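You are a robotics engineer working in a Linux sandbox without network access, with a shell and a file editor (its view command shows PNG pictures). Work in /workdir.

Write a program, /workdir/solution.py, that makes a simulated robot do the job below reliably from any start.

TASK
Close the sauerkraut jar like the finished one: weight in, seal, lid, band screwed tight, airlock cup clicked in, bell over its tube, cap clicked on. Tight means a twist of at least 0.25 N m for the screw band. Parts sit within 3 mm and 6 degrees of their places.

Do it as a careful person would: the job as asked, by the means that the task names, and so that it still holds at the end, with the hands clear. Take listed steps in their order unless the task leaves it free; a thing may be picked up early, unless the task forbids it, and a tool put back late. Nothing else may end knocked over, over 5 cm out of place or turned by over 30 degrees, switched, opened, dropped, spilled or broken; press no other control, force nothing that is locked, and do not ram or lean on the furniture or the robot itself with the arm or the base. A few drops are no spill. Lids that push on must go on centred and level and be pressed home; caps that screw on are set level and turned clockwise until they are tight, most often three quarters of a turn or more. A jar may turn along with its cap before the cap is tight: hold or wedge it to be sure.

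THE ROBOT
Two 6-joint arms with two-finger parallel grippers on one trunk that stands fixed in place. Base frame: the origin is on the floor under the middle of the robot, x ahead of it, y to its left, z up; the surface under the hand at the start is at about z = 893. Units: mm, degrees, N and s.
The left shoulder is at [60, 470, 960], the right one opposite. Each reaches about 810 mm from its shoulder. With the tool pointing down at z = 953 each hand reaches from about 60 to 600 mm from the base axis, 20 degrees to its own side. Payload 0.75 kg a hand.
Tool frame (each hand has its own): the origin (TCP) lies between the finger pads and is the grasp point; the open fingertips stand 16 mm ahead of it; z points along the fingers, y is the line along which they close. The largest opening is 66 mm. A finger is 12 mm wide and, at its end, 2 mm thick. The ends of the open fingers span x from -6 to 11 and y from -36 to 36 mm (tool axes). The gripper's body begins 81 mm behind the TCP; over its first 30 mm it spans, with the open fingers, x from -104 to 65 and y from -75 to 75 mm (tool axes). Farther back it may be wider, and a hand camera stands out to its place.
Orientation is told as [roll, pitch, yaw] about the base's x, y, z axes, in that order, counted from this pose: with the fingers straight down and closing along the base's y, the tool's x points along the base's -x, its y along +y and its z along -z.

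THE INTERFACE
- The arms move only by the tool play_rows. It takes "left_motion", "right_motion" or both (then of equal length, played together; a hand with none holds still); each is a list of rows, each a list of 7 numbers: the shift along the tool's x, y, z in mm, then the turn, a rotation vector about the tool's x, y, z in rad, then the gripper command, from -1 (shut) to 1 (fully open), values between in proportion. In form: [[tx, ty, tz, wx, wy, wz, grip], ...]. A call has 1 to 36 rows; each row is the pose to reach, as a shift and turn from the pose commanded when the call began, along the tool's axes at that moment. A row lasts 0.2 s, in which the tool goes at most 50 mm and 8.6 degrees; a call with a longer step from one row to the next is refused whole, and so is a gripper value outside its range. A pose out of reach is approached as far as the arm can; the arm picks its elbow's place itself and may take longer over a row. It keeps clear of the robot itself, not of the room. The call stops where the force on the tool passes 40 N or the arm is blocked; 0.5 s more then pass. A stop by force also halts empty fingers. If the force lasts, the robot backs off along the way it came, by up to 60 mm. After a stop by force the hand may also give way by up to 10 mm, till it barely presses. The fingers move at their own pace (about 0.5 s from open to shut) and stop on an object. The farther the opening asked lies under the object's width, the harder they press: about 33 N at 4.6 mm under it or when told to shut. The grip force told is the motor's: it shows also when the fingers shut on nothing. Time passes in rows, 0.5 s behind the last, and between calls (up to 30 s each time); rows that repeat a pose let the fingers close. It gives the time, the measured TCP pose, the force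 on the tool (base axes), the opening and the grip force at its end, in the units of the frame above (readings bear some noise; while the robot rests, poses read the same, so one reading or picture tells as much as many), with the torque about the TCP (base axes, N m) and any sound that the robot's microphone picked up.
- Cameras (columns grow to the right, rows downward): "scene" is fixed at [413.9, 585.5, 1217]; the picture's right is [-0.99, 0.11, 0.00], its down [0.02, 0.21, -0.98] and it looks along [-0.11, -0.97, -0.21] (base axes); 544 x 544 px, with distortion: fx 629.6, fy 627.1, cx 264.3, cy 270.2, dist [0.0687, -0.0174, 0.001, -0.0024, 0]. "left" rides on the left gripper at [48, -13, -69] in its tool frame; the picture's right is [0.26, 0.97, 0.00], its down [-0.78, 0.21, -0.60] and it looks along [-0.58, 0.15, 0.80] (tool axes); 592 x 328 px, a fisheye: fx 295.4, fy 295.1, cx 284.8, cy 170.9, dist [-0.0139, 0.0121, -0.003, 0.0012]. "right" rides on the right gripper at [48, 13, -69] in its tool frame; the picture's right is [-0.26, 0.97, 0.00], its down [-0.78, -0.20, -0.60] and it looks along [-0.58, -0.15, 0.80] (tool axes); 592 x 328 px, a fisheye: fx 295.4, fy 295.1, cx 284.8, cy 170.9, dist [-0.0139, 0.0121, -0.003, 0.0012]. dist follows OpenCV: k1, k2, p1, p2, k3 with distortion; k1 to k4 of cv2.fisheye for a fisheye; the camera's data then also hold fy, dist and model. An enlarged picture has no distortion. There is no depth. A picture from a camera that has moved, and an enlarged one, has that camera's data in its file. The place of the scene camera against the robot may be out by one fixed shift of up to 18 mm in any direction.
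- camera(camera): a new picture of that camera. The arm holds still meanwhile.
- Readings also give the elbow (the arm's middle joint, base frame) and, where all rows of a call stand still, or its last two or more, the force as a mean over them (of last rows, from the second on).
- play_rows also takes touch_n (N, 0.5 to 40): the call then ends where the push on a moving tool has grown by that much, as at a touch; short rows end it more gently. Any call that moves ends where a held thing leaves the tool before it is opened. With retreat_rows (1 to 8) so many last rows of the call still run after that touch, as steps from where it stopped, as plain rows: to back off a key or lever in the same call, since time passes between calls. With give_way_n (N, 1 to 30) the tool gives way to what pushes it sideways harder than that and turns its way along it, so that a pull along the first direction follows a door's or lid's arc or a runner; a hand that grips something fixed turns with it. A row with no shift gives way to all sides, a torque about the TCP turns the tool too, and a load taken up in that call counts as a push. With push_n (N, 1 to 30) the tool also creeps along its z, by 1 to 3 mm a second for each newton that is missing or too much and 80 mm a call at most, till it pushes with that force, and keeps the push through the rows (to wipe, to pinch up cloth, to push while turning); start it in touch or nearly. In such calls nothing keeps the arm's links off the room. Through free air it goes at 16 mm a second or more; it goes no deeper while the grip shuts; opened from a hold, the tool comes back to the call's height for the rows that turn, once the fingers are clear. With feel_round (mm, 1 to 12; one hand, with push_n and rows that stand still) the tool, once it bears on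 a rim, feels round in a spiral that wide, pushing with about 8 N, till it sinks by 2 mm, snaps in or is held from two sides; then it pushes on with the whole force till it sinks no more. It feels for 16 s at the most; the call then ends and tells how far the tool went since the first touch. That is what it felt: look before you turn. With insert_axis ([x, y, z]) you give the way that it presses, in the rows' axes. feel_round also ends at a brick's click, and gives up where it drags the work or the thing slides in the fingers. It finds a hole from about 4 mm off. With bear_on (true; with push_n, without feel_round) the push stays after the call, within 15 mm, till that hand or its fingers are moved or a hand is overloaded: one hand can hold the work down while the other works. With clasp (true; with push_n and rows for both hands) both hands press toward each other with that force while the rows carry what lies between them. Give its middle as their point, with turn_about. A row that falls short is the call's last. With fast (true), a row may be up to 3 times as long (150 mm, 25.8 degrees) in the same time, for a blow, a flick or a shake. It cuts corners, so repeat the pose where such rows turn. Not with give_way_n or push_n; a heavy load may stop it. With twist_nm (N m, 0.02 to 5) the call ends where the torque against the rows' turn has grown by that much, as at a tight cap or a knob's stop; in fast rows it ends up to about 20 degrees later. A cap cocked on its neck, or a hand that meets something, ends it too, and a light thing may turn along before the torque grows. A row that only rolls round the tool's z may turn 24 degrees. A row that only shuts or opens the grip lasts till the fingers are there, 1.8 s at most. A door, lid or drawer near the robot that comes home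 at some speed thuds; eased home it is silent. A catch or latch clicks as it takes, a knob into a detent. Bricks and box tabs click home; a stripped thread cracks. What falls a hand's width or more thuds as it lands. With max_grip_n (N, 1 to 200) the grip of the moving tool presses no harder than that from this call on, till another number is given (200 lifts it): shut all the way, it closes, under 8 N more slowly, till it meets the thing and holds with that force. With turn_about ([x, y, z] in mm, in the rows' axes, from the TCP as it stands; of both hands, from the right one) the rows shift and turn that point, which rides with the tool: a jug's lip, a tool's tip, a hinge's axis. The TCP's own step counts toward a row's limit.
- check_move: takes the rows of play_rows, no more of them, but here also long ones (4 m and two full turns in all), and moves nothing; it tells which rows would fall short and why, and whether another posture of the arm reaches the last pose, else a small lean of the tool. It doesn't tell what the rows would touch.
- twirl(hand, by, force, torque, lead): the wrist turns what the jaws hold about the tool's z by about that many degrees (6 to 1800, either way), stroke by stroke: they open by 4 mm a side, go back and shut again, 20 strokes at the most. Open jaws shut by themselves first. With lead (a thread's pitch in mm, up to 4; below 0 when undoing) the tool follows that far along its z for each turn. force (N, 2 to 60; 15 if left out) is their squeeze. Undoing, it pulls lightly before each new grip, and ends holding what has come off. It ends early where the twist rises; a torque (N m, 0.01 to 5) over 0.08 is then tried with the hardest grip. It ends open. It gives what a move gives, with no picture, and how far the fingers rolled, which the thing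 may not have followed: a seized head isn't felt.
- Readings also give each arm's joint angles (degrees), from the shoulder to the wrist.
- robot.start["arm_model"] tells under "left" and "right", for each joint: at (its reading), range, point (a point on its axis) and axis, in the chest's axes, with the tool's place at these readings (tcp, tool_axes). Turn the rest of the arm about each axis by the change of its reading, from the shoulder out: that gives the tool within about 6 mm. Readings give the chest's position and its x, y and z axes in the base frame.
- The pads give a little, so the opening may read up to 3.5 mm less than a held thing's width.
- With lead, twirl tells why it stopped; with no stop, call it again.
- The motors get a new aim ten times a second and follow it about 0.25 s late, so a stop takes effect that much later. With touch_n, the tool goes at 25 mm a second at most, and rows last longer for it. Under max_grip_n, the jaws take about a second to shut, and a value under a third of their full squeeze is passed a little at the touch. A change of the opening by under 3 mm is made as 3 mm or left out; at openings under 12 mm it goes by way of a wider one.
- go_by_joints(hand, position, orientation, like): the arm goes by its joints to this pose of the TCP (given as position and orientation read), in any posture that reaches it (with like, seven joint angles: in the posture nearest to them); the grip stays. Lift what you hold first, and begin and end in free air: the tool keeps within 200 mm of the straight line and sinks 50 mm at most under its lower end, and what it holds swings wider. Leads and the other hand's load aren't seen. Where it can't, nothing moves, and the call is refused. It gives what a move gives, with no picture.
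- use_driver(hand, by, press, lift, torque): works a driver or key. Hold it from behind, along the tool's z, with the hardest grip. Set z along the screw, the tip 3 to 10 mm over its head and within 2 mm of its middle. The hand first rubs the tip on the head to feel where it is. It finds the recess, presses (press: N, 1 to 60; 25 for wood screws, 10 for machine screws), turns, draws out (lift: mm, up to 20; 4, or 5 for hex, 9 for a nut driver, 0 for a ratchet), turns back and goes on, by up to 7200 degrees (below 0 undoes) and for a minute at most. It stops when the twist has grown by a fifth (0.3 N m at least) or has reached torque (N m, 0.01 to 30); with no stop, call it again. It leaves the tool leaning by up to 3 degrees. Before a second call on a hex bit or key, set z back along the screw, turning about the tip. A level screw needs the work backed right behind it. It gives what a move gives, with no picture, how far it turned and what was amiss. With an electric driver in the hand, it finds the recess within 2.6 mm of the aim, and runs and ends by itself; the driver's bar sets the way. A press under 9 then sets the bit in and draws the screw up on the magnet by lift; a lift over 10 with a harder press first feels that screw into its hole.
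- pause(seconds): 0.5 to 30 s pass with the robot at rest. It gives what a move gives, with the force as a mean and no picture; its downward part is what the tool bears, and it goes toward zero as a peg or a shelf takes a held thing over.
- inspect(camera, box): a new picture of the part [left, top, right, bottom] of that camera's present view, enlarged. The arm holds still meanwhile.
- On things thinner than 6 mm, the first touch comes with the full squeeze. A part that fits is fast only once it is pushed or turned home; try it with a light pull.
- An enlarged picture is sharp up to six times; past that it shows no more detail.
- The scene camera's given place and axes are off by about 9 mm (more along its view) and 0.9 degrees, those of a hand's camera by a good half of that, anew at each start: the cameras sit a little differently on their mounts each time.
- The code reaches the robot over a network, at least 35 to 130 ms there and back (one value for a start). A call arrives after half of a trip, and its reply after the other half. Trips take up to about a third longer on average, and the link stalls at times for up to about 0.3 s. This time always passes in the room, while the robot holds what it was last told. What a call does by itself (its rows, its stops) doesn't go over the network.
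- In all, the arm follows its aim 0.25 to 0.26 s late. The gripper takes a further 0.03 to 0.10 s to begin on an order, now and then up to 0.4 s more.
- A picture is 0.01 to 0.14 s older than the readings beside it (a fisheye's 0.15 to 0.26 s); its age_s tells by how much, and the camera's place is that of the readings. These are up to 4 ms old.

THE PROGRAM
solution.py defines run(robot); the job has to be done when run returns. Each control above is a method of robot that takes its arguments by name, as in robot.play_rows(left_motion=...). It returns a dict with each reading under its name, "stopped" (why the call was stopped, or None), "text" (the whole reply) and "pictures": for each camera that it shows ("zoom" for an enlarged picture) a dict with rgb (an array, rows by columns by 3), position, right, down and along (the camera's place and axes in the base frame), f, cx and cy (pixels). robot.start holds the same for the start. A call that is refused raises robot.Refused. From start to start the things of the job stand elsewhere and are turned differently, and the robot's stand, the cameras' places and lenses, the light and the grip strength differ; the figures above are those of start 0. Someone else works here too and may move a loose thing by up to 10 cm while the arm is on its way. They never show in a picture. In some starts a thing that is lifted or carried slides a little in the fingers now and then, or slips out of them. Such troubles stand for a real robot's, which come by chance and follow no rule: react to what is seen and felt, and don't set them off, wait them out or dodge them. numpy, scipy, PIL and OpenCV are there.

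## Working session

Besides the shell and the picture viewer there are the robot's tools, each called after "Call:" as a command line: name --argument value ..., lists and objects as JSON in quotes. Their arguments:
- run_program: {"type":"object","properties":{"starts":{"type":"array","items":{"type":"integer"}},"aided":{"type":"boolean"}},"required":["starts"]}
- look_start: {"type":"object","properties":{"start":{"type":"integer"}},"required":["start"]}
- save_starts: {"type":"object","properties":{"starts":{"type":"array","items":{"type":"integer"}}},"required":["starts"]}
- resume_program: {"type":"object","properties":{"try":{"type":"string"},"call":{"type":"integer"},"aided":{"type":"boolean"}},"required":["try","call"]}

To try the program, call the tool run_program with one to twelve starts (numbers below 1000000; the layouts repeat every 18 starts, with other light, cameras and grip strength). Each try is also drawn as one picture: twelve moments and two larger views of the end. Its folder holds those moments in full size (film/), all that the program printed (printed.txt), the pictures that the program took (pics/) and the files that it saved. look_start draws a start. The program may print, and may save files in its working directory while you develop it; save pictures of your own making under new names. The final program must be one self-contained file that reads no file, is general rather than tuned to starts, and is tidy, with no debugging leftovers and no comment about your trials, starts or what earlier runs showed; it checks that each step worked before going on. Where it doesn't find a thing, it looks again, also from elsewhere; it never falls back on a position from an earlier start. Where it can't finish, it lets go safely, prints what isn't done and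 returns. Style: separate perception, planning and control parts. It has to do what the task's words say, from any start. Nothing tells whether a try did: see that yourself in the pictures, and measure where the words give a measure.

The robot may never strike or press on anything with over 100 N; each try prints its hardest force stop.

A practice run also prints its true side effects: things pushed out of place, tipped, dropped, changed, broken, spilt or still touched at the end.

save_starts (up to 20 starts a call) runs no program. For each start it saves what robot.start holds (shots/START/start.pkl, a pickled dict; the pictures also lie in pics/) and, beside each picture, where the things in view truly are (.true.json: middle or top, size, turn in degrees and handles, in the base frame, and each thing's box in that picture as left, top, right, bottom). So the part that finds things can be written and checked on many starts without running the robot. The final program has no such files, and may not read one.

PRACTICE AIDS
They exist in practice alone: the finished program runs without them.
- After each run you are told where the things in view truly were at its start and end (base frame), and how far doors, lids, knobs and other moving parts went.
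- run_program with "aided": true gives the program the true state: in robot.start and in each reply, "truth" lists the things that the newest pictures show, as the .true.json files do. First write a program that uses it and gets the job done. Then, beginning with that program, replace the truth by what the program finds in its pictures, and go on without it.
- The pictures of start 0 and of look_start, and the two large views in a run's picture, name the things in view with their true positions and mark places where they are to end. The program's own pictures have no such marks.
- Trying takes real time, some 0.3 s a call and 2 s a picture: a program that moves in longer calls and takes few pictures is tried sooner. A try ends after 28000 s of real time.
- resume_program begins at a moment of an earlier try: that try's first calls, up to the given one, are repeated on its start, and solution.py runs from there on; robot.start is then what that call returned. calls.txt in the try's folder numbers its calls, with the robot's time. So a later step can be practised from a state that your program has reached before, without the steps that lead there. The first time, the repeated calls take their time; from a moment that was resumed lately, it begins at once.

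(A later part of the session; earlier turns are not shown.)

```bash
cd /workdir; cat src/f_task.py
```

```text
# ================================================================ the job

def trace(*words):
    pass


def show(view, fit, others, label):
    pass


class Hands:
    """The two arms at work on the scene: finding, taking and moving things."""
    TABLE = 893.0

    def __init__(self, robot):
        self.link = Link(robot)
        self.arms = [Arm(self.link, hand) for hand in ("left", "right")]
        self.scene = Scene([arm.camera for arm in self.arms], self.TABLE)
        self.space, self.bodies = Space(self.scene), self.scene.bodies
        self.last_seen = {}

    # ------------------------------------------------------------ getting about

    def check_move(self, arm, stopped):
        """Deal with a move that ended early."""
        if stopped and arm.load:
            arm.grip(arm.opening)
            self.check_grip(arm)
        if stopped:
            raise Trouble("the %s arm was %s" % (arm.hand, stopped))

    def check_grip(self, arm):
        """If the load is gone from the fingers, it has to be looked for under them, on the jar or on the table."""
        if arm.width < 0.5 * arm.grasp.hold.width:
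            fallen, arm.load = arm.load.carried(arm.pose), None
            self.lose(arm.held, fallen)
            if "jar" in self.bodies and np.hypot(*(fallen.base - self.bodies["jar"].base)[:2]) < 40:
                self.scene.add_to_jar(arm.held, RESTS[arm.held])
            arm.grip(FULL_OPENING, max_grip_n=200)
            raise Trouble("the %s slipped out of the fingers" % arm.held)

    def travel(self, arm, goal):
        route = plan_route(self.space, arm.kinematics, arm.angles, arm.kinematics.solve(goal)[0], arm.width, arm.load)
        if route is None:
            raise Trouble("there is no free way for the %s arm" % arm.hand)
        for part in (route[:3], route[min(3, len(route) - 1):]) if arm.adrift else (route,):
            self.check_move(arm, arm.follow(part, free=True))

    def slide(self, arm, *goals, speed):
        self.check_move(arm, arm.slide(*goals, speed=speed))

    def park(self, arm):
        home = Pose(arm.kinematics.shoulder + (170, -70 * arm.side, 200), tool_axes(-20 * arm.side, 0))
        if arm.pose.gap(home)[0] > 30:
            self.travel(arm, home)

    def take_over(self, arm):
        """Clear the other arm out of this one's way."""
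        for other in self.arms:
            if other is not arm:
                self.park(other)

    # ------------------------------------------------------------ finding things

    def survey(self):
        """Find all things, get to know the arms' errors on them, and map the rest of the table."""
        views = [view for arm in self.arms for view in self.tour(arm, measuring=True)]
        views = [view.camera.locate(view) for view in views]
        self.scene.edges = find_table_edges(views, Space.CELLS, self.scene.table)
        for name in PATCHES:
            if name not in self.bodies and not self.examine(name, views) and name in (*SEATS, "jar"):
                self.search(name)
        self.space.set_map(map_table(views, Space.CELLS, Space.HEIGHTS, self.scene.table, list(self.bodies.values())))

    def tour(self, arm, measuring=False):
        """Wide views of the table from above."""
        self.take_over(arm)
        views = []
        for pose in survey_poses(arm):
            self.travel(arm, pose)
            views.append(arm.look_round())
            if measuring:
                self.calibrate_mount(arm, views[-1])
                for name in PATCHES:
                    if name != "cup":
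                        self.sight(arm, name, [view.camera.locate(view) for view in views])
        return views

    def calibrate_mount(self, arm, view):
        """Find where the camera sits from the fingertips, if they stand out against what is behind them."""
        behind = view.read(view.likeness("table"), view.tool.apply([[(3, y, 26) for y in range(-20, 21, 5)]]))
        if arm.camera.mount_support < 0.8 and behind.mean() > 0.5:
            shots = []
            for opening in (18.0, 42.0, FULL_OPENING):
                arm.grip(opening)
                tips = np.concatenate(both_fingers(box_points((-16, 16), (0, 14), (8, 16)), opening))
                shots.append((arm.look(arm.pose.apply(tips)), arm.width))
            mount, support = fit_mount(shots, arm.camera.nominal)
            trace("mount", arm.hand, mount.p - arm.camera.nominal.p, support)
            if support > max(0.45, arm.camera.mount_support):
                arm.camera.fitted, arm.camera.mount_support = mount, support

    def sight(self, arm, name, views):
        """Measure a standing thing that the last of these wide views shows."""
        scene, leeway = self.scene, self.scene.leeway(arm.camera)
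        guesses = [self.bodies[name]] if name in self.bodies else [
            Body(SHAPES[name], (*place[:2], scene.table)) for place in scene.candidates(views, name, Space.CELLS)[:2]]
        for guess in guesses:
            if scene.in_sight(views[-1], name, guess) and (name not in ("stand", "finished jar") or name not in self.bodies):
                view = arm.look_at(guess, leeway)
                fit = scene.measure(view, name, guess, leeway + 5)
                trace("sight", arm.hand, name, fit.base, fit.support, fit.score, fit.seen, scene.on_table(view, fit))
                if scene.on_table(view, fit):
                    scene.record(name, view, fit)
                    return

    def examine(self, name, views):
        """Look closely at the places where these wide views suggest a thing; True once it is found."""
        for place in self.scene.candidates(views, name, Space.CELLS)[:4]:
            for arm, pose in plan_overlooks(self.space, self.arms, place)[:2]:
                self.take_over(arm)
                self.travel(arm, pose)
                view = arm.look_at(Body(self.scene.shapes[name], (*place[:2], self.scene.table)), 35)
                fit = self.scene.identify(view, name, place)
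                trace("examine", arm.hand, name, place, fit.base, fit.axis, fit.support, fit.score, fit.seen)
                if self.scene.on_table(view, fit):
                    self.scene.record(name, view, fit)
                    return True
        return False

    def lose(self, name, body):
        self.scene.forget(name)
        self.last_seen[name] = body.middle()

    def search(self, name):
        """Make sure that a thing's place is known: look round where it was last, then over the whole table."""
        if name in self.bodies:
            return
        if name in self.last_seen:
            views = []
            for arm, pose in plan_overlooks(self.space, self.arms, np.r_[self.last_seen[name][:2], self.scene.table + 20])[:2]:
                self.take_over(arm)
                self.travel(arm, pose)
                views.append(arm.look_round())
            if self.examine(name, views):
                return
        if not self.examine(name, [view for arm in self.arms for view in self.tour(arm)]):
            raise Trouble("the %s is nowhere to be seen" % name)

    def aim(self, arm, name, spread=3.0, before=None):
        """Where a thing lies as this arm sees it now; before is where it saw it from near by."""
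        known = self.bodies[name]
        guess = (before or known).upper_part()
        for margin in (spread, 30):
            view = arm.look_at(guess, margin)
            fit = self.scene.measure(view, name, guess, margin)
            trace("aim", name, fit.pivot() - guess.pivot(), "tilt", angle_between(fit.axis, guess.axis),
                  "sup", fit.support, fit.score, fit.seen, np.sqrt(np.diag(fit.cov)[:3]))
            if fit.good(0.45 if margin < 30 else 0.55) and abs(fit.pivot()[2] - guess.pivot()[2]) < 8:
                self.scene.record(name, view, fit)
                if np.linalg.norm(self.bodies[name].pivot() - known.pivot()) > 15:
                    raise Trouble("the %s has been moved" % name)
                return self.scene.local(before or self.bodies[name], view, fit)
        view = arm.look_round()
        trace("presence", name, presence(view, known, self.scene.hiders(view, name, known)))
        if presence(view, known, self.scene.hiders(view, name, known)) < 0.45:
            self.lose(name, known)
            raise Trouble("the %s is not where it was" % name)
        return before or known

    def check_load(self, arm, trust=0.0):
        """Measure how the part sits in the fingers; True if it has shifted there."""
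        self.check_grip(arm)
        view = arm.look_at(arm.load.carried(arm.pose), 8)
        guess, fit = arm.load.carried(view.tool), find_load(view, trust)
        trace("load", arm.held, view.tool.R.T @ (fit.middle() - guess.middle()), "turned", angle_between(fit.axis, guess.axis),
              "sup", fit.support, fit.score, fit.seen, "w", arm.width)
        if fit.good():
            arm.load = fit.carried(view.tool.inverse())
        return fit.good() and apart(fit, guess)

    # ------------------------------------------------------------ taking and putting down

    def pick(self, name, grasp):
        arm, hold = grasp.arm, grasp.hold
        self.take_over(arm)
        arm.grip(FULL_OPENING, max_grip_n=200)
        self.travel(arm, stand_off(grasp.pose(self.bodies[name])))
        body = self.aim(arm, name, 8)
        arm.opening = max(hold.opening, CLOSE_OPENING)
        self.slide(arm, stand_off(grasp.pose(body), CLOSE_OFF), speed=12)
        body = self.aim(arm, name)
        pose = grasp.pose(body)
        arm.grip(hold.opening)
        arm.settle(stand_off(pose, CLOSE_OFF), tolerance=1.0)
        self.slide(arm, pose, speed=5)
        miss = arm.settle(pose)
        arm.grip(0, max_grip_n=hold.squeeze)
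        trace("grip", miss, arm.width, arm.reading("finger_force"))
        if miss > (14 if hold in SHIFTING_HOLDS.get(name, ()) else 6.5) or not hold.width - 5.5 < arm.width < hold.width + 3:
            self.let_go(arm, hold.opening)
            raise Trouble("the fingers did not get hold of the %s" % name)
        arm.load, arm.held, arm.grasp = body.carried(arm.pose.inverse()), name, grasp
        self.scene.forget(name)
        self.slide(arm, lifted(arm.kinematics, arm.pose, 35 if self.scene.perched(body) else 20), speed=8)
        self.check_load(arm, trust=0.5)

    def let_go(self, arm, opening, rise=0.0):
        """Open the fingers a little, rise by some millimetres, draw back, and open them fully.

        Fingers that wedge in an opening are eased off and opened again higher up."""
        pose, arm.load = arm.pose.shifted(rise * UP), None
        arm.grip(min(opening, FULL_OPENING))
        if rise and arm.width < arm.opening - 2:
            arm.grip(arm.opening)
        if rise and arm.width < arm.opening - 2:
            trace("wedged", arm.width, arm.opening)
            arm.grip(arm.width - 3)
            self.slide(arm, pose, speed=4)
            arm.grip(opening)
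        self.slide(arm, pose, stand_off(pose), speed=8)
        arm.grip(FULL_OPENING, max_grip_n=200)

    def put_down(self, arm, pose):
        """Lay the load on the table, with the tool near this pose."""
        self.travel(arm, plan_rest(self.space, arm, pose).shifted(20 * UP))
        self.check_load(arm)
        rest = plan_rest(self.space, arm, pose)
        self.slide(arm, rest, speed=5)
        arm.settle(rest, arm.load.middle(), tolerance=1.0, tries=2)
        self.bodies[arm.held] = at_rest(arm.load.carried(rest), self.scene.table)
        self.let_go(arm, arm.grasp.hold.opening)

    def set_aside(self, arm):
        """Put the load, if there is one, down at a free place."""
        if arm.load:
            landings = plan_landings(self.space, arm.held, arm.grasp)
            self.put_down(arm, landings[0][2] if landings else arm.grasp.pose(arm.grasp.body))


class Job(Hands):
    """The steps of closing the jar."""
    TRIES = 8
    TIGHT, PITCH = 0.35, 3.5  # N m, mm
    JAR_WEIGHT = 5.0  # N
    RELEASE = 8.0  # mm by which the fingers open to let a part go

    def __init__(self, robot):
        super().__init__(robot)
        self.snaps, self.misses, self.screwed = {}, collections.defaultdict(list), 0.0

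    def steps(self):
        return [("survey of the table", self.survey), ("weight in", self.put_on, "weight"),
                ("seal on", self.push_in, "seal"), ("lid on", self.push_in, "lid"),
                ("jar within reach of both hands", self.bring_jar_near), ("band screwed tight", self.screw_on),
                ("cup clicked in", self.click_on, "cup"), ("bell over the tube", self.put_on, "bell"),
                ("cap clicked on", self.click_on, "cap")]

    def work(self):
        """Do the steps in turn; returns the names of those that are not done."""
        undone = itertools.dropwhile(lambda step: self.persist(*step), self.steps())
        return [title for title, *_ in undone]

    def persist(self, title, step, *arguments):
        """Try a step till it works; a picture or a plan that makes no sense counts as a failed try."""
        for _ in range(self.TRIES):
            try:
                step(*arguments)
                return True
            except (Trouble, ArithmeticError, LookupError, ValueError, cv2.error) as trouble:
                trace("caught", trouble)
                print("%s: %s" % (title, trouble))
        return False

    def clear_away(self):
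        """Put down whatever is held and take both hands out of the way."""
        for arm in sorted(self.arms, key=lambda arm: arm.load is None):
            self.persist("putting down", self.set_aside, arm)
            self.persist("parking", self.park, arm)

    # ------------------------------------------------------------ setting parts on

    def find_jar(self, name):
        """Make sure that the jar's place is known. If it can't be found with this part on it, the part has come off."""
        try:
            self.search("jar")
        except Trouble:
            if name not in self.scene.fitted:
                raise
            self.scene.take_from_jar(name)
            self.last_seen[name], self.screwed = self.last_seen["jar"], 0.0
            self.search("jar")

    def put_on(self, name):
        """Set a part on the jar, unless it is there already, and see that it lies in its place."""
        self.find_jar(name)
        sights = self.sights_of_jar()
        if name not in self.scene.fitted:
            arm = self.fetch(name)
            self.snaps[name] = self.link.snaps
            sights = itertools.chain([(arm, self.set_on(arm, name))], sights)
        self.check_seat(name, sights)

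    def push_in(self, name):
        """Set a snug part on, and push it down if it has not dropped into its seat by itself."""
        self.put_on(name)
        if self.scene.fitted[name] > SEATS[name] + 1.5:
            self.check_seat(name, itertools.chain([self.press(name, 20)], self.sights_of_jar()))
        if self.scene.fitted[name] > SEATS[name] + 2.5:
            raise Trouble("the %s does not go down" % name)

    def click_on(self, name):
        """Set a part on and press it, harder and harder till it snaps home."""
        if name not in self.scene.fitted or self.link.snaps == self.snaps.setdefault(name, self.link.snaps):
            self.put_on(name)
        if self.link.snaps == self.snaps[name]:
            self.press(name, 36)
        if self.link.snaps == self.snaps[name]:
            raise Trouble("the %s did not click" % name)
        self.scene.add_to_jar(name, SEATS[name])

    def fetch(self, name):
        """Get a part into a hand that can set it on the jar; an awkwardly placed one is shifted first."""
        for arm in self.arms:
            if arm.load and arm.held == name and arm.grasp.hold not in SHIFTING_HOLDS.get(name, ()):
                return arm
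            self.set_aside(arm)
        self.search(name)
        grasps = plan_grasps(self.space, self.arms, name, True)
        if not grasps or grasps[0][0] > 32:
            for cost, grasp, pose in plan_stagings(self.space, self.arms, name)[:1]:
                trace("staging", name, cost, grasps[:1] and grasps[0][0], grasp.arm.hand, angle_between(pose.R[:, 2], -UP), pose.p)
                if not grasps or cost + 6 < grasps[0][0]:
                    self.pick(name, grasp)
                    self.put_down(grasp.arm, pose)
                    self.aim(grasp.arm, name, 8)
                    grasps = plan_grasps(self.space, self.arms, name, True)
        if not grasps:
            self.space.margin = max(self.space.margin - 1.5, -2)
            self.lose(name, self.bodies[name])
            raise Trouble("there is no way to take the %s" % name)
        grasp, self.space.margin = grasps[0][1], Space.MARGIN
        trace("grasp", name, grasps[0][0], grasp.arm.hand, angle_between(grasp.relative.R[:, 2], -UP))
        self.pick(name, grasp)
        return grasp.arm

    def set_on(self, arm, name):
        """Lower the held part onto the jar and let it go there; returns the jar as the arm saw it last."""
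        settings = plan_settings(self.space, arm.kinematics, arm.load, arm.pose.R, arm.width)
        if not settings:
            self.set_aside(arm)
            raise Trouble("the %s can't be brought to the jar in this grip" % name)
        axes = settings[0][1]
        self.take_over(arm)
        self.travel(arm, plan_lookout(self.space, arm, axes))
        jar = self.aim(arm, "jar", 8)
        self.travel(arm, load_pose(arm.load, axes, jar.point(jar.height + 20)))
        self.check_load(arm)
        self.slide(arm, load_pose(arm.load, axes, jar.point(jar.height + 8)), speed=6)
        jar = self.aim(arm, "jar", before=jar)
        height, way = self.line_up(arm, axes, jar)
        self.slide(arm, *way, speed=3)
        arm.settle(way[-1], arm.load.base, tolerance=0.9 if name == "bell" else 1.5, tries=3, height=0.6)
        self.check_load(arm)
        held = arm.load.carried(arm.pose)
        offset = held.base - jar.point(height)
        trace("lowered", name, height, offset, held.tilt())
        if offset[2] > 3.5 or np.hypot(*offset[:2]) > (2.5 if name == "bell" else 5) or held.tilt() > 7:
            self.misses[name, arm.hand].append(offset)
            self.slide(arm, arm.pose.shifted((jar.point(jar.height + 28) - held.base)[2] * UP), speed=6)
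            raise Trouble("the %s did not go straight down" % name)
        if height <= RESTS[name] + 1:
            self.slide(arm, arm.pose.shifted((jar.point(RESTS[name] - 2.5) - held.base)[2] * UP), speed=2)
        elif offset[2] < -2:
            self.slide(arm, arm.pose.shifted(-offset[2] * UP), speed=2)
        self.scene.add_to_jar(name, RESTS[name])
        self.let_go(arm, arm.width + self.RELEASE, rise=12)
        return jar

    def line_up(self, arm, axes, jar):
        """Bring the load to the start of its way onto the jar; returns the height where that ends, and its poses."""
        for _ in range(4):
            height = release_height(jar, arm.load, axes, arm.width + self.RELEASE, arm.held)
            entry = plan_entry(self.space, arm, axes, jar, height, self.misses[arm.held, arm.hand])
            if not entry:
                break
            first, *way = entry
            self.slide(arm, first, speed=4)
            arm.settle(first, arm.load.base, tolerance=0.5, height=1.0 if len(way) > 1 else 0.3)
            trace("lined up", arm.held, arm.pose.apply(arm.load.base) - first.apply(arm.load.base))
            if not self.check_load(arm):
                return height, way
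        self.slide(arm, arm.pose.shifted(20 * UP), speed=6)
        raise Trouble("the %s has shifted in the fingers" % arm.held)

    def sights_of_jar(self):
        """Go to places that overlook the jar's top; at each, yield the arm and the jar as that sees it."""
        jar = self.bodies["jar"]
        for arm, pose in plan_overlooks(self.space, self.arms, jar.point(jar.height - 10))[:2]:
            self.take_over(arm)
            self.travel(arm, pose)
            yield arm, self.aim(arm, "jar", 8)

    def check_seat(self, name, sights):
        """See that a part lies in its place on the jar. If no sight shows that, it counts as a loose thing again."""
        scene, best = self.scene, Fit(SHAPES[name], self.bodies["jar"].base)
        for arm, jar in sights:
            fit = scene.find_on_jar(arm.look_at(Body(SHAPES[name], jar.point(scene.fitted[name] + 2)), 10), name, jar)
            trace("seat", name, fit.base - jar.point(SEATS[name]), fit.tilt(), fit.support, fit.score, fit.seen)
            if seated(name, fit, jar):
                if name in SNUG:
                    scene.add_to_jar(name, max((fit.base - jar.base)[2], SEATS[name]))
                return
            best = max(best, fit, key=lambda entry: entry.score)
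        scene.take_from_jar(name)
        if best.good(0.55):
            self.bodies[name] = Body(SHAPES[name], best.base, best.axis)
        else:
            self.lose(name, self.bodies["jar"])
        raise Trouble("the %s does not lie in its place" % name)

    # ------------------------------------------------------------ screwing

    def bring_jar_near(self):
        """If need be, carry the jar low over the table to where one hand can hold it and the other stand upright over it."""
        self.search("jar")
        move = plan_jar_move(self.space, self.arms)
        if move:
            arm, axes, goal, height = move
            trace("moving jar", arm.hand, angle_between(axes[:, 2], -UP), goal.apply(PAD) - self.bodies["jar"].point(NECK_HEIGHT), height)
            with self.holding_jar(arm, axes) as jar:
                self.carry_jar(arm, jar, goal, height)
            self.aim(arm, "jar", 8)

    @contextlib.contextmanager
    def holding_jar(self, arm, axes):
        """For a while, hold the jar by its neck; gives the jar as the arm saw it."""
        self.take_over(arm)
        self.travel(arm, stand_off(holding_pose(self.bodies["jar"], axes)))
        jar = self.aim(arm, "jar", 8)
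        pose = holding_pose(jar, axes)
        try:
            arm.settle(stand_off(pose), PAD, tolerance=2.0, tries=2)
            self.slide(arm, pose, speed=8)
            arm.settle(pose, PAD, tolerance=1.0)
            arm.grip(0, max_grip_n=NECK_HOLD.squeeze)
            trace("neck", arm.width, arm.reading("finger_force"), arm.pose.apply(PAD) - pose.apply(PAD))
            if abs(arm.width - NECK_HOLD.width + 1) > 3.5:
                raise Trouble("the fingers did not get hold of the jar")
            yield jar
        finally:
            self.let_go(arm, FULL_OPENING)

    def carry_jar(self, arm, jar, goal, height):
        """Lift the held jar a little, carry it, and leave it standing in the fingers."""
        start, arm.burden = arm.pose, self.JAR_WEIGHT
        self.lose("jar", jar)
        try:
            self.slide(arm, start.shifted(height * UP), speed=4)
            arm.settle(start.shifted(height * UP), PAD, tolerance=4.0, tries=3)
            self.slide(arm, goal.shifted(height * UP), speed=12)
            self.slide(arm, goal, speed=3)
        finally:
            arm.burden = 0.0
            arm.slide(arm.pose.shifted((start.p - arm.pose.p)[2] * UP), speed=3)
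        self.bodies["jar"] = at_rest(jar.carried(arm.pose @ start.inverse()), self.scene.table)

    def screw_on(self):
        """Set the band on. Then one hand holds the jar by its neck while the other turns the band."""
        if self.screwed < 90:
            self.put_on("band")
        self.bring_jar_near()
        plans = plan_screwing(self.space, self.arms)
        if not plans:
            raise Trouble("there is no place to screw the band on")
        _, turner, holder, axes = plans[0]
        trace("screwing", plans[0][0], turner.hand, angle_between(axes[:, 2], -UP))
        with self.holding_jar(holder, axes):
            with self.space.supposing(holder=cylinder(holder.pose.p, 110, 90, 300, -axes[:, 2])):
                self.travel(turner, turning_pose(turner.kinematics, self.bodies["jar"], RESTS["band"] + 35))
            self.turn_band(turner)
        self.scene.add_to_jar("band", SEATS["band"])

    def turn_band(self, arm):
        """From above the band: take it and turn it, stroke by stroke, till it is tight."""
        jar = self.aim(arm, "jar", 10)
        self.slide(arm, turning_pose(arm.kinematics, jar, RESTS["band"] + 22), speed=8)
        jar = self.aim(arm, "jar")
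        pose, axis = turning_pose(arm.kinematics, jar, self.scene.fitted["band"]), np.array([0, 0, 16.0])
        arm.settle(pose.shifted(20 * UP), axis, tolerance=0.5)
        try:
            self.slide(arm, pose, speed=5)
            if arm.settle(pose, axis) > 4:
                raise Trouble("the fingers did not get down round the band")
            self.tighten(arm)
        finally:
            self.scene.add_to_jar("band", max(RESTS["band"] - self.PITCH * self.screwed / 360, SEATS["band"]))
            arm.grip(FULL_OPENING, max_grip_n=200)
            arm.slide(arm.pose.shifted(35 * UP), speed=8)
            self.park(arm)

    def tighten(self, arm):
        """Turn till the twist holds against a second, slow try."""
        stroke, resisted, limit = 0.0, False, self.screwed + 1100
        arm.grip(0, max_grip_n=30)
        while self.screwed < limit:
            if stroke > 2 * ROLL_LIMIT - 24:
                arm.grip(FULL_OPENING, max_grip_n=200)
                arm.roll(-stroke, 20)
                arm.grip(0, max_grip_n=30)
                stroke = 0.0
            if abs(arm.width - STANDING_HOLDS["band"].width + 1.5) > 3:
                raise Trouble("the fingers did not get hold of the band")
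            before = arm.angles[5]
            stopped = arm.roll(*((24, 2) if resisted else (min(2 * ROLL_LIMIT - stroke, 160), 6)), self.PITCH, twist_nm=self.TIGHT)
            gained = (before - arm.angles[5]) * arm.side
            self.screwed, stroke = self.screwed + gained, stroke + gained
            trace("turned", self.screwed, gained, stopped, arm.width, arm.reading("wrist_torque"), arm.pose.p)
            if stopped and resisted and gained < 10:
                break
            resisted = bool(stopped)
        if self.screwed < 200:
            arm.roll(-stroke - 10, 6, self.PITCH)
        if not 200 <= self.screwed < limit:
            self.screwed = 0.0
            raise Trouble("the band does not follow its thread")

    # ------------------------------------------------------------ pressing

    def press(self, name, limit):
        """Press on a part with the fingertips, with up to this force (N), or till it snaps.

        Returns the arm and the jar as that saw it."""
        plans = plan_pressing(self.space, self.arms)
        if not plans:
            raise Trouble("there is no way to press on the %s" % name)
        (_, arm, axes), jar, (height, opening) = plans[0], self.bodies["jar"], PRESSES[name]
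        trace("pressing", arm.hand, angle_between(axes[:, 2], -UP))
        tip, snaps = lowest_tip(axes), self.link.snaps
        self.take_over(arm)
        self.travel(arm, pressing_pose(axes, jar.point(jar.height + 22)))
        jar = self.aim(arm, "jar", 8)
        self.slide(arm, pressing_pose(axes, jar.point(jar.height + 7)), speed=8)
        jar = self.aim(arm, "jar", before=jar)
        over, touch = (pressing_pose(axes, jar.point(z)) for z in (jar.height + 7, self.scene.fitted[name] + height))
        arm.settle(over, tip, tolerance=0.5)
        arm.grip(opening, max_grip_n=12)
        if arm.width > opening + 10:
            self.let_go(arm, FULL_OPENING)
            raise Trouble("the fingers did not shut over the %s" % name)
        self.slide(arm, touch, speed=3)
        arm.settle(touch, tip, tolerance=1.0, tries=2)
        rest, stopped = arm.command, None
        for force in range(4, limit + 1, 4):
            stopped = arm.bear(rest, -force * UP, tip)
            drift = arm.pose.apply(tip) - touch.apply(tip)
            trace("press", name, force, drift, arm.reading("contact_force"), stopped)
            if stopped or self.link.snaps > snaps or np.hypot(*drift[:2]) > 6.5:
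                break
        if not stopped:
            arm.bear(rest, 0 * UP, tip)
        self.slide(arm, over.shifted(16 * UP), speed=6)
        arm.grip(FULL_OPENING, max_grip_n=200)
        return arm, jar


def run(robot):
    job = Job(robot)
    undone = job.work()
    job.clear_away()
    print("Not done: " + ", ".join(undone) if undone else "The jar is closed.")
```

```bash
cd /workdir; cat src/d_planning.py
```

```text
# ================================================================ planning

class Space:
    """What an arm must keep clear of: the table, the scene's bodies, and a map of whatever else stands about."""
    CELL, MARGIN = 5.0, 2.5
    CELLS = np.mgrid[152.5:850:CELL, -597.5:550:CELL].transpose(1, 2, 0)
    HEIGHTS = np.arange(2.5, 215, CELL)

    def __init__(self, scene):
        self.scene, self.bodies, self.margin = scene, scene.bodies, self.MARGIN
        self.set_map(np.ones((*self.CELLS.shape[:2], len(self.HEIGHTS)), bool))

    def set_map(self, filled):
        """Take a map of the filled cells over the table. The table is sure to be there between the things on it."""
        free = np.pad(~filled, ((0, 0), (0, 0), (0, 16)), constant_values=True)
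        free[0, 0, 0] = False
        self.field = (self.CELL * (ndimage.distance_transform_edt(free) - 0.5)).astype(np.float32)
        if self.bodies:
            sides = ConvexHull(np.concatenate([body.hull()[:, :2] for body in self.bodies.values()])).equations
            sides = np.r_[sides - (0, 0, 25), self.scene.edges]
            self.bare = np.minimum(self.CELL * ndimage.distance_transform_edt(~filled.any(2)),
                                   -(self.CELLS @ sides[:, :2].T + sides[:, 2]).max(-1))

    @contextlib.contextmanager
    def supposing(self, **bodies):
        """For a while, have these bodies in the space."""
        actual, self.bodies = self.bodies, {**self.bodies, **bodies}
        try:
            yield
        finally:
            self.bodies = actual

    def distance(self, points, skip=()):
        """How near these points come to anything but the table and the skipped bodies."""
        cells = (points - np.r_[self.CELLS[0, 0], self.scene.table + self.HEIGHTS[0]]) / self.CELL
        least = min(60.0, ndimage.map_coordinates(self.field, cells.T, order=1, mode="nearest").min())
        for name, body in self.bodies.items():
            if name not in skip:
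                offset = points - body.middle()
                along = offset @ body.axis
                out = np.sqrt(np.maximum(np.sum(offset ** 2, 1) - along ** 2, 0)) - body.radius
                along = np.abs(along) - (body.height - body.low) / 2
                least = min(least, (np.hypot(np.maximum(out, 0), np.maximum(along, 0))
                                    + np.minimum(np.maximum(out, along), 0)).min())
        return float(least)

    def spots(self, radius, skip=()):
        """Places on the table with this much bare table all round, and how much each has."""
        cells, room = self.CELLS[::2, ::2].reshape(-1, 2), self.bare[::2, ::2].ravel()
        for name, body in self.bodies.items():
            if name not in skip:
                room = np.minimum(room, np.linalg.norm(cells - body.middle()[:2], axis=1) - footprint(body))
        return np.c_[cells, np.full(len(cells), self.scene.table)][room >= radius], room[room >= radius]

    def clearance(self, kinematics, angles, opening, target=(), load=None):
        """Room (mm) round an arm and its load. The fingers may touch the target bodies."""
        joints, _, tool = kinematics.chain(angles)
        hand, table = tool.apply(HAND_POINTS), self.scene.table
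        forearm = joints[2] + np.linspace(0, 1, 10)[:, None] * (joints[4] - joints[2])
        front = tool.apply(np.concatenate(both_fingers(FINGER_POINTS, opening) + ([load.hull()] if load else [])))
        room = min(self.distance(hand), self.distance(front, target), self.distance(forearm) - 32,
                   hand[:, 2].min() - table + 3)
        if target:
            return min(room, 8 * (front[:2 * len(FINGER_POINTS), 2].min() - table))
        return min(room, front[:, 2].min() - table)


def footprint(body):
    """The radius of the table that a body takes up."""
    return np.hypot(body.radius, body.lies() * body.height / 2)


# ---------------------------------------------------------------- routes

def within_reach(kinematics, pose):
    """Joint angles for a pose, drawn in toward the shoulder as far as that takes."""
    wrist = pose.apply(kinematics.wrist) - kinematics.shoulder
    reach, limit = np.hypot(*wrist[:2]), np.sqrt(max((kinematics.span - 16) ** 2 - wrist[2] ** 2, 150 ** 2))
    if reach > limit:
        pose = pose.shifted((limit / reach - 1) * wrist * (1, 1, 0))
    low, high = kinematics.range.T
    return np.clip(kinematics.solve(pose)[0], np.maximum(low + 4, (-180, -180, -180, -180, 12, -180)), high - 4)


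def lifted(kinematics, pose, height):
    """A pose raised by some height; near full stretch, where the arm is hard to steer, it is also drawn back."""
    return kinematics.pose(within_reach(kinematics, pose.shifted(height * UP)))


def joint_line(kinematics, start, goal, shift=30.0):
    """Evenly spaced joint angles from start to goal, the first left out."""
    coarse = [kinematics.pose(start + share * (goal - start)) for share in np.linspace(0, 1, 5)]
    gaps = np.array([a.gap(b) for a, b in zip(coarse, coarse[1:])]).max(0) * 4
    count = int(max(1, np.ceil(gaps[0] / shift), np.ceil(gaps[1] / 7), np.ceil(np.abs(goal - start).max() / 9)))
    return [start + k / count * (goal - start) for k in range(1, count + 1)]


def plan_route(space, kinematics, start, goal, opening, load=None):
    """Joint angles that lead from start to goal over the things in between; None if no way is found."""
    def room(angles):
        return space.clearance(kinematics, angles, opening, load=load)

    def raised(angles, height):
        pose = kinematics.pose(angles)
        return within_reach(kinematics, pose.shifted(max(height - pose.p[2], 30) * UP))

    ends = [(kinematics.pose(angles), room(angles) - 2.5) for angles in (start, goal)]

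    def clear(corners, margin):
        """Whether a way has the margin; near its ends it may have as little room as they have."""
        for a, b in zip(corners, corners[1:]):
            for angles in joint_line(kinematics, a, b, 14.0):
                pose = kinematics.pose(angles)
                if room(angles) < min([margin] + [there + 0.005 * margin * np.dot(end.gap(pose), (1, 2)) for end, there in ends]):
                    return False
        return True

    def way_up(angles, margin):
        """From an end to where the tool can rise: the end alone, or with a step back from under something."""
        pose = kinematics.pose(angles)
        if clear([angles, raised(angles, pose.p[2] + 90)], margin):
            return [angles]
        return [angles, within_reach(kinematics, pose @ Pose((0, 0, -75)))]

    lower = min(end.p[2] for end, _ in ends)
    for margin in (22, 12, 5) if room(goal) > 0 else ():
        out, home = way_up(start, margin), way_up(goal, margin)[::-1]
        ways = [[start, goal]] + [out + [raised(out[-1], lower + lift), raised(home[0], lower + lift)] + home
                                  for lift in (40, 80, 120, 160, 200, 250)]
        for corners in ways:
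            if clear(corners, margin):
                return [angles for a, b in zip(corners, corners[1:]) for angles in joint_line(kinematics, a, b)]
    return None


def posture_cost(space, kinematics, poses, openings, target, load=None):
    """Low where the poses are well within reach and have room; infinite where they don't."""
    ease = min(kinematics.ease(pose) for pose in poses)
    if ease < 0:
        return np.inf
    room = np.inf
    for pose, opening in zip(poses, np.broadcast_to(openings, len(poses))):
        room = min(room, space.clearance(kinematics, kinematics.solve(pose)[0], opening, target, load))
        if room < space.margin:
            return np.inf
    return 0.4 * max(25 - ease, 0) + 0.12 * max(20 - room, 0) ** 2


def cheapest(entries):
    """Those of these (cost, ...) entries that can be done, the cheapest first."""
    return sorted((entry for entry in entries if np.isfinite(entry[0])), key=lambda entry: entry[0])


# ---------------------------------------------------------------- places to look from

OVERHEAD = 1155.0


def survey_poses(arm):
    """Poses high over the table from which a hand's camera sees it from several sides."""
    for x, y, lean, roll in ((450, 110, 32, 150), (590, 90, 50, 160), (560, 260, 40, 160), (540, 400, 36, 160),
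                             (330, 340, 4, 0), (260, 200, 0, 0), (330, 60, 20, 0)):
        place = np.array([x, y * arm.side, OVERHEAD])
        yield Pose(place, tool_axes(heading_of(place - arm.kinematics.shoulder), lean, roll * arm.side))


def plan_overlooks(space, arms, place):
    """(arm, pose) for a few clear views of a place from high above, each from another side."""
    found, chosen = [], []
    for arm, swing, lean, roll in itertools.product(arms, (-35, 0, 35), range(0, 61, 12), (-150, -90, 0, 90, 150)):
        axes = tool_axes(heading_of(place - arm.kinematics.shoulder) + swing, lean, roll)
        along, eye = axes @ arm.camera.mount.R[:, 2], axes @ arm.camera.mount.p
        if angle_between(along, -UP) < 55:
            pose = Pose(place - eye - along * (place[2] - eye[2] - OVERHEAD) / along[2], axes)
            sight_line = place + np.linspace(0.2, 1, 16)[:, None] * (pose.p + eye - place)
            cost = posture_cost(space, arm.kinematics, [pose], FULL_OPENING, ()) + 0.3 * angle_between(along, -UP)
            found.append((cost + max(25 - space.distance(sight_line), 0) + 0.01 * arm.pose.gap(pose)[0], arm, pose))
    for _, arm, pose in cheapest(found):
        if all(np.linalg.norm(pose.p - other.p) > 110 for _, other in chosen):
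            chosen.append((arm, pose))
    return chosen


# ---------------------------------------------------------------- grasps

class Hold:
    """How a part is taken: its width there, the squeeze (N), the places along its axis and the tool's leans.

    A hold aside from the axis takes a ring by its wall."""

    def __init__(self, width, squeeze, places, leans, aside=0.0, play=14.0):
        self.width, self.squeeze, self.places, self.leans, self.aside = width, squeeze, places, leans, aside
        self.opening = min(FULL_OPENING, width + play)


# For standing parts the place is the height of the fingertips; for lying ones the lean is toward the foot.
STANDING_HOLDS = {
    "weight": Hold(14.5, 25, [14], range(0, 37, 6)),
    "seal": Hold(8.6, 12, [3], range(0, 43, 6), aside=22.7),
    "lid": Hold(21.8, 20, [11], range(0, 49, 6)),
    "band": Hold(62.2, 25, [5], range(0, 49, 6)),
    "cup": Hold(34.0, 12, [48], range(0, 49, 6)),
    "bell": Hold(20.9, 12, [21], range(0, 49, 6)),
    "cap": Hold(39.8, 14, [3], range(0, 49, 6)),
}
LYING_HOLDS = {"cup": Hold(34.0, 12, [45, 35, 55], range(0, 49, 12))}
# Holds that serve only to shift a part on the table.
SHIFTING_HOLDS = {
    "weight": [Hold(14.5, 25, [14], range(42, 61, 6))],
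    "lid": [Hold(21.8, 20, [11], range(54, 61, 6))],
    "seal": [Hold(8.6, 12, [5], range(45, 55, 3), aside=22.7)],
    "band": [Hold(62.2, 25, [9, 13], range(48, 64, 2))],
    "cap": [Hold(39.8, 14, [7], range(48, 58, 3))],
    "cup": [Hold(34.0, 12, [40, 28, 55], range(-48, 0, 12)), Hold(34.0, 12, [58], range(-24, 37, 12), play=8),
            Hold(10.0, 20, [7.5], range(-48, 0, 12), play=9)],
    "bell": [Hold(20.9, 12, [16], range(54, 67, 6))],
}
TIP_CORNERS = np.array([(8.2, 0, 16), (-1.8, 0, 16)])
STAND_OFF = np.array([8.0, 0.0, -46.0])
CLOSE_OFF, CLOSE_OPENING = 0.45, 44.0


def resting_frame(body):
    """A frame at the foot of a thing at rest; it turns with a thing that lies and tilts with one that stands askew."""
    return Pose(body.base, spin(UP, heading_of(body.axis)) if body.lies() else shortest_turn(UP, body.axis))


def at_rest(body, table):
    """A body as it settles on the table under where it is."""
    axis, height = (unit(body.axis * (1, 1, 0)), body.radius) if body.lies() else (UP, body.height / 2)
    return Body(body.shapes, np.r_[body.middle()[:2], table + height] - body.height / 2 * axis, axis)


def lowest_tip(axes):
    """The corner of the shut fingertips that is lowest with these tool axes."""
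    return TIP_CORNERS[np.argmin(TIP_CORNERS @ axes[2])]


def upright_grasp(body, height, axes, aside=0.0):
    """The tool's pose for taking a standing part with these axes and the fingertips at this height."""
    pose = Pose(-axes @ (PAD + (0, aside, 0)), axes)
    return resting_frame(body) @ pose.shifted((height - pose.apply(lowest_tip(axes))[2]) * UP)


def grasp_groups(body, hold, outward):
    """Lists of (cost, pose) for taking a part; within a list it sits alike in the fingers."""
    for (rank, place), lean, side in itertools.product(enumerate(hold.places), hold.leans, (0, 180)):
        if body.lies():
            axes = tool_axes(heading_of(-body.axis), lean, side)
            pose = Pose(body.point(place) - axes @ (PAD - (0, 0, 1)), axes)
            if body.distance(pose.apply(FINGER_POINTS + (0, hold.width / 2 + 1, 0))).min() > 0.8:
                yield [(2 * rank + 0.1 * abs(abs(lean) - 24) + 0.2 * abs(roll),
                        pose.turned(spin(body.axis, roll), body.base)) for roll in range(-40, 41, 8)]
        else:
            for aside in {hold.aside, -hold.aside}:
                yield [(2 * rank + 0.25 * lean + 0.04 * abs(swing) + side / 18,
                        upright_grasp(body, place, tool_axes(outward + swing, lean, side), aside))
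                       for swing in (-7, 7, *range(-120, 121, 15))]


def stand_off(pose, share=1.0):
    """The pose from which the tool comes to a grasp, with the part in view."""
    return pose @ Pose(share * STAND_OFF)


def load_pose(load, axes, foot):
    """The tool's pose, with axes near these, that has a load upright with its foot at a point."""
    axes = shortest_turn(axes @ load.axis, UP) @ axes
    return Pose(foot - axes @ load.base, axes)


def plan_settings(space, kinematics, load, axes, opening):
    """(cost, axes) for the headings in which a load, held with these tool axes, can be set on the jar."""
    jar, found = space.bodies["jar"], []
    axes = load_pose(load, axes, jar.base).R
    outward = heading_of(jar.base - kinematics.shoulder) - heading_of(axes[:, 2] - 0.01 * axes[:, 0])
    for swing in range(-75, 76, 15):
        pose = load_pose(load, spin(UP, outward + swing) @ axes, jar.point(jar.height - 12))
        cost = posture_cost(space, kinematics, [pose, pose.shifted(40 * UP)], opening, ("jar",), load)
        found.append((cost + 0.05 * abs(swing), pose.R))
    return cheapest(found)


def plan_lookout(space, arm, axes):
    """A pose near the one for setting the load on, from which the camera has a good view of the jar's top."""
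    jar, found = space.bodies["jar"], []
    points = jar.upper_part().hull()
    points = points[points[:, 2] > jar.base[2] + jar.height - 30]
    above, sideways = load_pose(arm.load, axes, jar.point(jar.height + 24)), unit(axes[:, 1] * (1, 1, 0))
    for pitch, back, aside in itertools.product((0, 15, 30), (0, 30, 60), (0, -36, 36)):
        pose = above.turned(spin(sideways, pitch), above.apply(arm.load.base))
        pose = pose.shifted(back * np.cross(UP, sideways) + aside * sideways)
        hiders = [Blocks(pose, both_fingers(FINGER_BLOCK, arm.width)), arm.load.carried(pose)]
        cost = 40 * max(0.8 - arm.camera.share_in_sight(pose, points, hiders), 0) + 0.12 * pitch + 0.05 * (back + abs(aside))
        found.append((cost + posture_cost(space, arm.kinematics, [pose], arm.width, (), arm.load), pose))
    return next((pose for _, pose in cheapest(found)), above)


def release_height(jar, load, axes, opening, name):
    """The lowest height of a load's foot at which the opened fingers are still clear of the jar."""
    fingers, height = np.concatenate(both_fingers(FINGER_POINTS, opening)), jar.height + 2
    lowest = RESTS[name] + DROPS.get(name, 0) + 1
    while height > lowest and jar.distance(load_pose(load, axes, jar.point(height - 0.5)).apply(fingers)).min() > 1.5:
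        height -= 0.5
    return height


# Ways onto the jar, as steps: the shift toward the part's low edge, its height over the jar's top, and its tilt.
STRAIGHT_IN = ((0, 3, 0),)
# Band and cap have little play. The low edge is hooked over the rim below, which centres the part as it swings level.
HOOKED_IN = {"band": ((3.5, -7, 7), (3.5, -13.5, 7), (-1.5, -15, 6), (-1.5, -18, 3), (0, -21, 0)),
             "cap": ((6, 3, 14), (6, 1, 14), (-2.5, 0, 12), (-2.5, -3, 6), (-1, -6, 1))}
AIM_SHIFTS = (0, -1.5, 1.5, -3, 3)


def plan_entry(space, arm, axes, jar, height, misses):
    """Poses that lead the load from just over the jar down to a height; None if the arm can't take them.

    After misses (how far off it went), the aim is shifted along the line of sight, where pictures tell least."""
    found, hinge = [], unit(axes[:, 1] * (1, 1, 0))
    ahead = np.cross(hinge, UP)
    centre = jar.base + (AIM_SHIFTS[len(misses) % len(AIM_SHIFTS)] * np.sign(misses[0] @ ahead) * ahead if misses else 0)
    for side in (1, -1) if arm.held in HOOKED_IN else (1,):
        poses = []
        for shift, over, tilt in (*HOOKED_IN.get(arm.held, STRAIGHT_IN), (0, height - jar.height, 0)):
            foot = centre + (jar.height + over) * UP + side * shift * ahead
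            poses.append(load_pose(arm.load, axes, foot).turned(spin(hinge, side * tilt), foot))
        found.append((posture_cost(space, arm.kinematics, [poses[0], poses[-1]], arm.width, ("jar",), arm.load), poses))
    found = cheapest(found)
    return found[len(misses) % len(found)][1] if found else None


class Grasp:
    """A way to take a part, kept in the part's resting frame."""

    def __init__(self, arm, hold, body, pose):
        self.arm, self.hold, self.body, self.relative = arm, hold, body, resting_frame(body).inverse() @ pose

    def pose(self, body):
        return resting_frame(body) @ self.relative


def grasp_cost(space, kinematics, pose, hold, name):
    poses, target = [pose, stand_off(pose), stand_off(pose, CLOSE_OFF), lifted(kinematics, pose, 20)], (name,)
    openings = [hold.opening, FULL_OPENING, max(hold.opening, CLOSE_OPENING), hold.width]
    if pose.p[2] > space.scene.table + 80:
        fingers, target = pose.apply(np.concatenate(both_fingers(FINGER_POINTS, hold.opening))), (name, "jar")
        if space.bodies["jar"].distance(fingers).min() < 0.5:
            return np.inf
    return posture_cost(space, kinematics, poses, openings, target)


def onward_cost(space, arm, load, axes, opening):
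    """The cost of setting a load on the jar. The tilt of a clear one can't be told if the camera sees it end-on."""
    slant = angle_between(load.axis, load.middle() - arm.camera.mount.p)
    end_on = max(45 - min(slant, 180 - slant), 0) * load.shapes[0].clear
    return next((cost + 0.8 * end_on for cost, _ in plan_settings(space, arm.kinematics, load, axes, opening)), np.inf)


def plan_grasps(space, arms, name, for_jar):
    """(cost, grasp) for the ways to take a part, either to set it on the jar or just to shift it."""
    body, found = space.bodies[name], []
    holds = [(LYING_HOLDS if body.lies() else STANDING_HOLDS)[name]] + ([] if for_jar else SHIFTING_HOLDS.get(name, []))
    for arm, hold in itertools.product(arms, holds):
        kinematics = arm.kinematics
        for group in grasp_groups(body, hold, heading_of(body.base - kinematics.shoulder)):
            for cost, pose in cheapest((cost + grasp_cost(space, kinematics, pose, hold, name), pose) for cost, pose in group)[:1]:
                if for_jar:
                    cost += onward_cost(space, arm, body.carried(pose.inverse()), pose.R, hold.opening)
                found.append((cost, Grasp(arm, hold, body, pose)))
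    return cheapest(found)


def spread_out(spots, costs, count, apart):
    """The indices of the cheapest spots that lie some way apart."""
    taken = []
    for k in np.argsort(costs):
        if len(taken) < count and all(np.linalg.norm(spots[k] - spots[other]) > apart for other in taken):
            taken.append(k)
    return taken


def plan_landings(space, name, grasp):
    """(cost, body, pose) for handy places on the table where a part taken with this grasp can be put down."""
    body, kinematics, found = at_rest(grasp.body, space.scene.table), grasp.arm.kinematics, []
    spots, room = space.spots(footprint(body) + 16, (name,))
    costs = (0.3 * np.maximum(75 - room, 0) + 0.01 * np.linalg.norm(spots - body.base, axis=1)
             + 0.08 * np.abs(np.linalg.norm((spots - kinematics.shoulder)[:, :2], axis=1) - 450))
    for k in spread_out(spots, costs, 10, 35):
        outward = heading_of(spots[k] - kinematics.shoulder) - heading_of(body.base - kinematics.shoulder)
        options = []
        for swing in range(-180, 180, 30):
            move = Pose().turned(spin(UP, outward + swing), body.middle()).shifted((spots[k] - body.middle()) * (1, 1, 0))
            there, pose = body.carried(move), move @ grasp.pose(body)
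            cost = costs[k] + grasp_cost(space, kinematics, pose, grasp.hold, name) + 0.01 * abs(swing)
            if body.lies():
                cost += 0.08 * angle_between(there.axis, (kinematics.shoulder - spots[k]) * (1, 1, 0))
            options.append((cost, there, pose))
        found += cheapest(options)[:1 + body.lies()]
    return cheapest(found)


def plan_rest(space, arm, pose):
    """The tool's pose near this one that has the load just over the table, as level as the arm can hold it there."""
    held, table = arm.load.carried(pose), space.scene.table
    righting = turn_of(shortest_turn(held.axis, at_rest(held, table).axis))
    for share in (1, 0.7, 0.4, 0):
        rest = pose.turned(turn(share * righting), held.middle())
        rest = rest.shifted((table + 0.5 - arm.load.carried(rest).hull(24)[:, 2].min()) * UP)
        if np.isfinite(posture_cost(space, arm.kinematics, [rest], arm.width, (arm.held,))):
            break
    return rest


def plan_stagings(space, arms, name):
    """(cost, grasp, pose) for shifting a part to a place from which it can be taken to the jar."""
    found = []
    for taking, grasp in plan_grasps(space, arms, name, False)[:4]:
        for landing, there, pose in plan_landings(space, name, grasp)[:4]:
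            with space.supposing(**{name: there}):
                onward = plan_grasps(space, arms, name, True)
            if onward:
                found.append((taking + 0.3 * landing + onward[0][0], grasp, pose))
                if onward[0][0] < 14:
                    return cheapest(found)
    return cheapest(found)


# ---------------------------------------------------------------- screwing and pressing

NECK_HEIGHT = 98.0
NECK_HOLD = Hold(54.0, 200, [NECK_HEIGHT], ())
# Leans and rolls of a hand that takes the jar by its neck: those that fit under a band, and steeper ones.
SIDE_GRIPS, STEEP_GRIPS = ((90, 0), (84, 0), (72, 180)), ((72, 0), (60, 0))
TURNING_HEIGHT = 20.0
ROLL_LIMIT = 160.0
CARRY_HEIGHTS = (14.0, 55.0)
# The space that the turning hand sweeps over the jar: radius, from height, to height.
SWEEP = ((46, 150, 199), (82, 199, 228), (121, 228, 400))


def turning_pose(kinematics, jar, foot):
    """The tool upright over the jar, rolled back for a stroke, to hold the band with its foot at this height."""
    return Pose(jar.point(foot + TURNING_HEIGHT), tool_axes(heading_of(jar.base - kinematics.shoulder), 0, -ROLL_LIMIT))


def turning_cost(kinematics, jar):
    """The turning hand has to stand upright over the jar, which it can do only near its own shoulder."""
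    ease = kinematics.ease(turning_pose(kinematics, jar, RESTS["band"] + 35))
    return max(9 - ease, 0) if ease > 2 else np.inf


def holding_pose(jar, axes):
    return Pose(jar.point(NECK_HEIGHT) - axes @ PAD, axes)


def cylinder(base, radius, low, high, axis=UP):
    return Body([Shape([(0, low), (radius, low), (radius, high), (0, high)], "glass")], base, axis)


def plan_neck_grips(space, kinematics, grips):
    """(cost, pose) for taking the jar by its neck."""
    jar, found = space.bodies["jar"], []
    for (lean, roll), swing in itertools.product(grips, range(-45, 46, 15)):
        pose = holding_pose(jar, tool_axes(heading_of(jar.base - kinematics.shoulder) + swing, lean, roll))
        cost = posture_cost(space, kinematics, [pose, stand_off(pose)], FULL_OPENING, ("jar",))
        found.append((cost + 0.05 * abs(swing) + 0.1 * (90 - lean) + roll / 12, pose))
    return cheapest(found)


def plan_screwing(space, arms):
    """(cost, turner, holder, the holder's axes) for screwing the band on with the jar where it stands."""
    jar, found = space.bodies["jar"], []
    with space.supposing(**{"sweep %d" % k: cylinder(jar.base, *size) for k, size in enumerate(SWEEP)}):
        for turner, holder in (arms, arms[::-1]):
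            turning = turning_cost(turner.kinematics, jar)
            if np.isfinite(turning):
                found += [(turning + cost, turner, holder, pose.R) for cost, pose in plan_neck_grips(space, holder.kinematics, SIDE_GRIPS)]
    return cheapest(found)


def plan_carrying(space, takings, there):
    """(cost, arm, axes, goal, height) for carrying the jar to a place, after one of these (cost, arm, pose) takings."""
    jar, found = space.bodies["jar"], []
    for (cost, arm, start), height in itertools.product(takings, CARRY_HEIGHTS):
        shoulder, load = arm.kinematics.shoulder, jar.carried(start.inverse())
        goal = holding_pose(there, spin(UP, heading_of(there.base - shoulder) - heading_of(jar.base - shoulder)) @ start.R)
        way = [start.toward(goal, share).shifted(height * UP) for share in np.linspace(0, 1, 9)]
        with space.supposing(jar=cylinder(-UP, 1, 0, 1)):
            cost += posture_cost(space, arm.kinematics, [goal, stand_off(goal)], FULL_OPENING, ("jar",))
            if np.isfinite(cost):
                cost += posture_cost(space, arm.kinematics, way, NECK_HOLD.width, ("jar",), load)
        found.append((cost + 0.4 * height, arm, start.R, goal, height))
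    return cheapest(found)


def plan_jar_move(space, arms):
    """(arm, axes, goal, height) for carrying the jar to a better place for screwing the band on; None if there is none."""
    jar, banded, found = space.bodies["jar"], "band" in space.scene.fitted, []
    staying = next((cost for cost, *_ in plan_screwing(space, arms)), np.inf) - 20 * banded
    takings = [(cost, arm, pose) for arm in arms
               for cost, pose in plan_neck_grips(space, arm.kinematics, SIDE_GRIPS + (() if banded else STEEP_GRIPS))[:3]]
    spots, room = space.spots(jar.radius + 10, ("jar",))
    for turner in arms:
        costs = 8 + 0.08 * np.linalg.norm(spots - jar.base, axis=1) + 0.3 * np.maximum(65 - room, 0)
        ranks = costs + [turning_cost(turner.kinematics, Body(jar.shapes, spot)) for spot in spots]
        for k in spread_out(spots, ranks, 6, 22):
            there = Body(jar.shapes, spots[k])
            with space.supposing(jar=there):
                cost = costs[k] + next((cost for cost, *_ in plan_screwing(space, arms)), np.inf)
            if cost < staying:
                found += [(cost + 0.5 * carrying, there, move) for carrying, *move in plan_carrying(space, takings, there)[:1]]
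    found = [(cost + hindrance(space, arms, there), move) for cost, there, move in cheapest(found)[:3]]
    return next((move for cost, move in cheapest(found) if cost < staying), None)


def hindrance(space, arms, jar):
    """What it costs to get the band onto the jar if that stands at this place."""
    with space.supposing(jar=jar):
        grasps = plan_grasps(space, arms, "band", True) if "band" in space.bodies else [(0,)]
    return min(grasps[0][0], 40) / 2 if grasps else 20


# Where the fingertips press on a part: the height over its foot, and how far apart they are.
PRESSES = {"seal": (9.5, 44.0), "lid": (8.0, 40.0), "cup": (52.5, 0.0), "cap": (12.0, 0.0)}


def pressing_pose(axes, point):
    return Pose(point - axes @ lowest_tip(axes), axes)


def plan_pressing(space, arms):
    """(cost, arm, axes) for pressing down on the middle of the jar's top with the shut fingertips."""
    jar, found = space.bodies["jar"], []
    for arm, lean in itertools.product(arms, range(12, 37, 3)):
        axes = tool_axes(heading_of(jar.base - arm.kinematics.shoulder), lean)
        poses = [pressing_pose(axes, jar.point(jar.height + gap)) for gap in (-15, 22)]
        found.append((lean + posture_cost(space, arm.kinematics, poses, FULL_OPENING, ("jar",)), arm, axes))
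    return cheapest(found)
```

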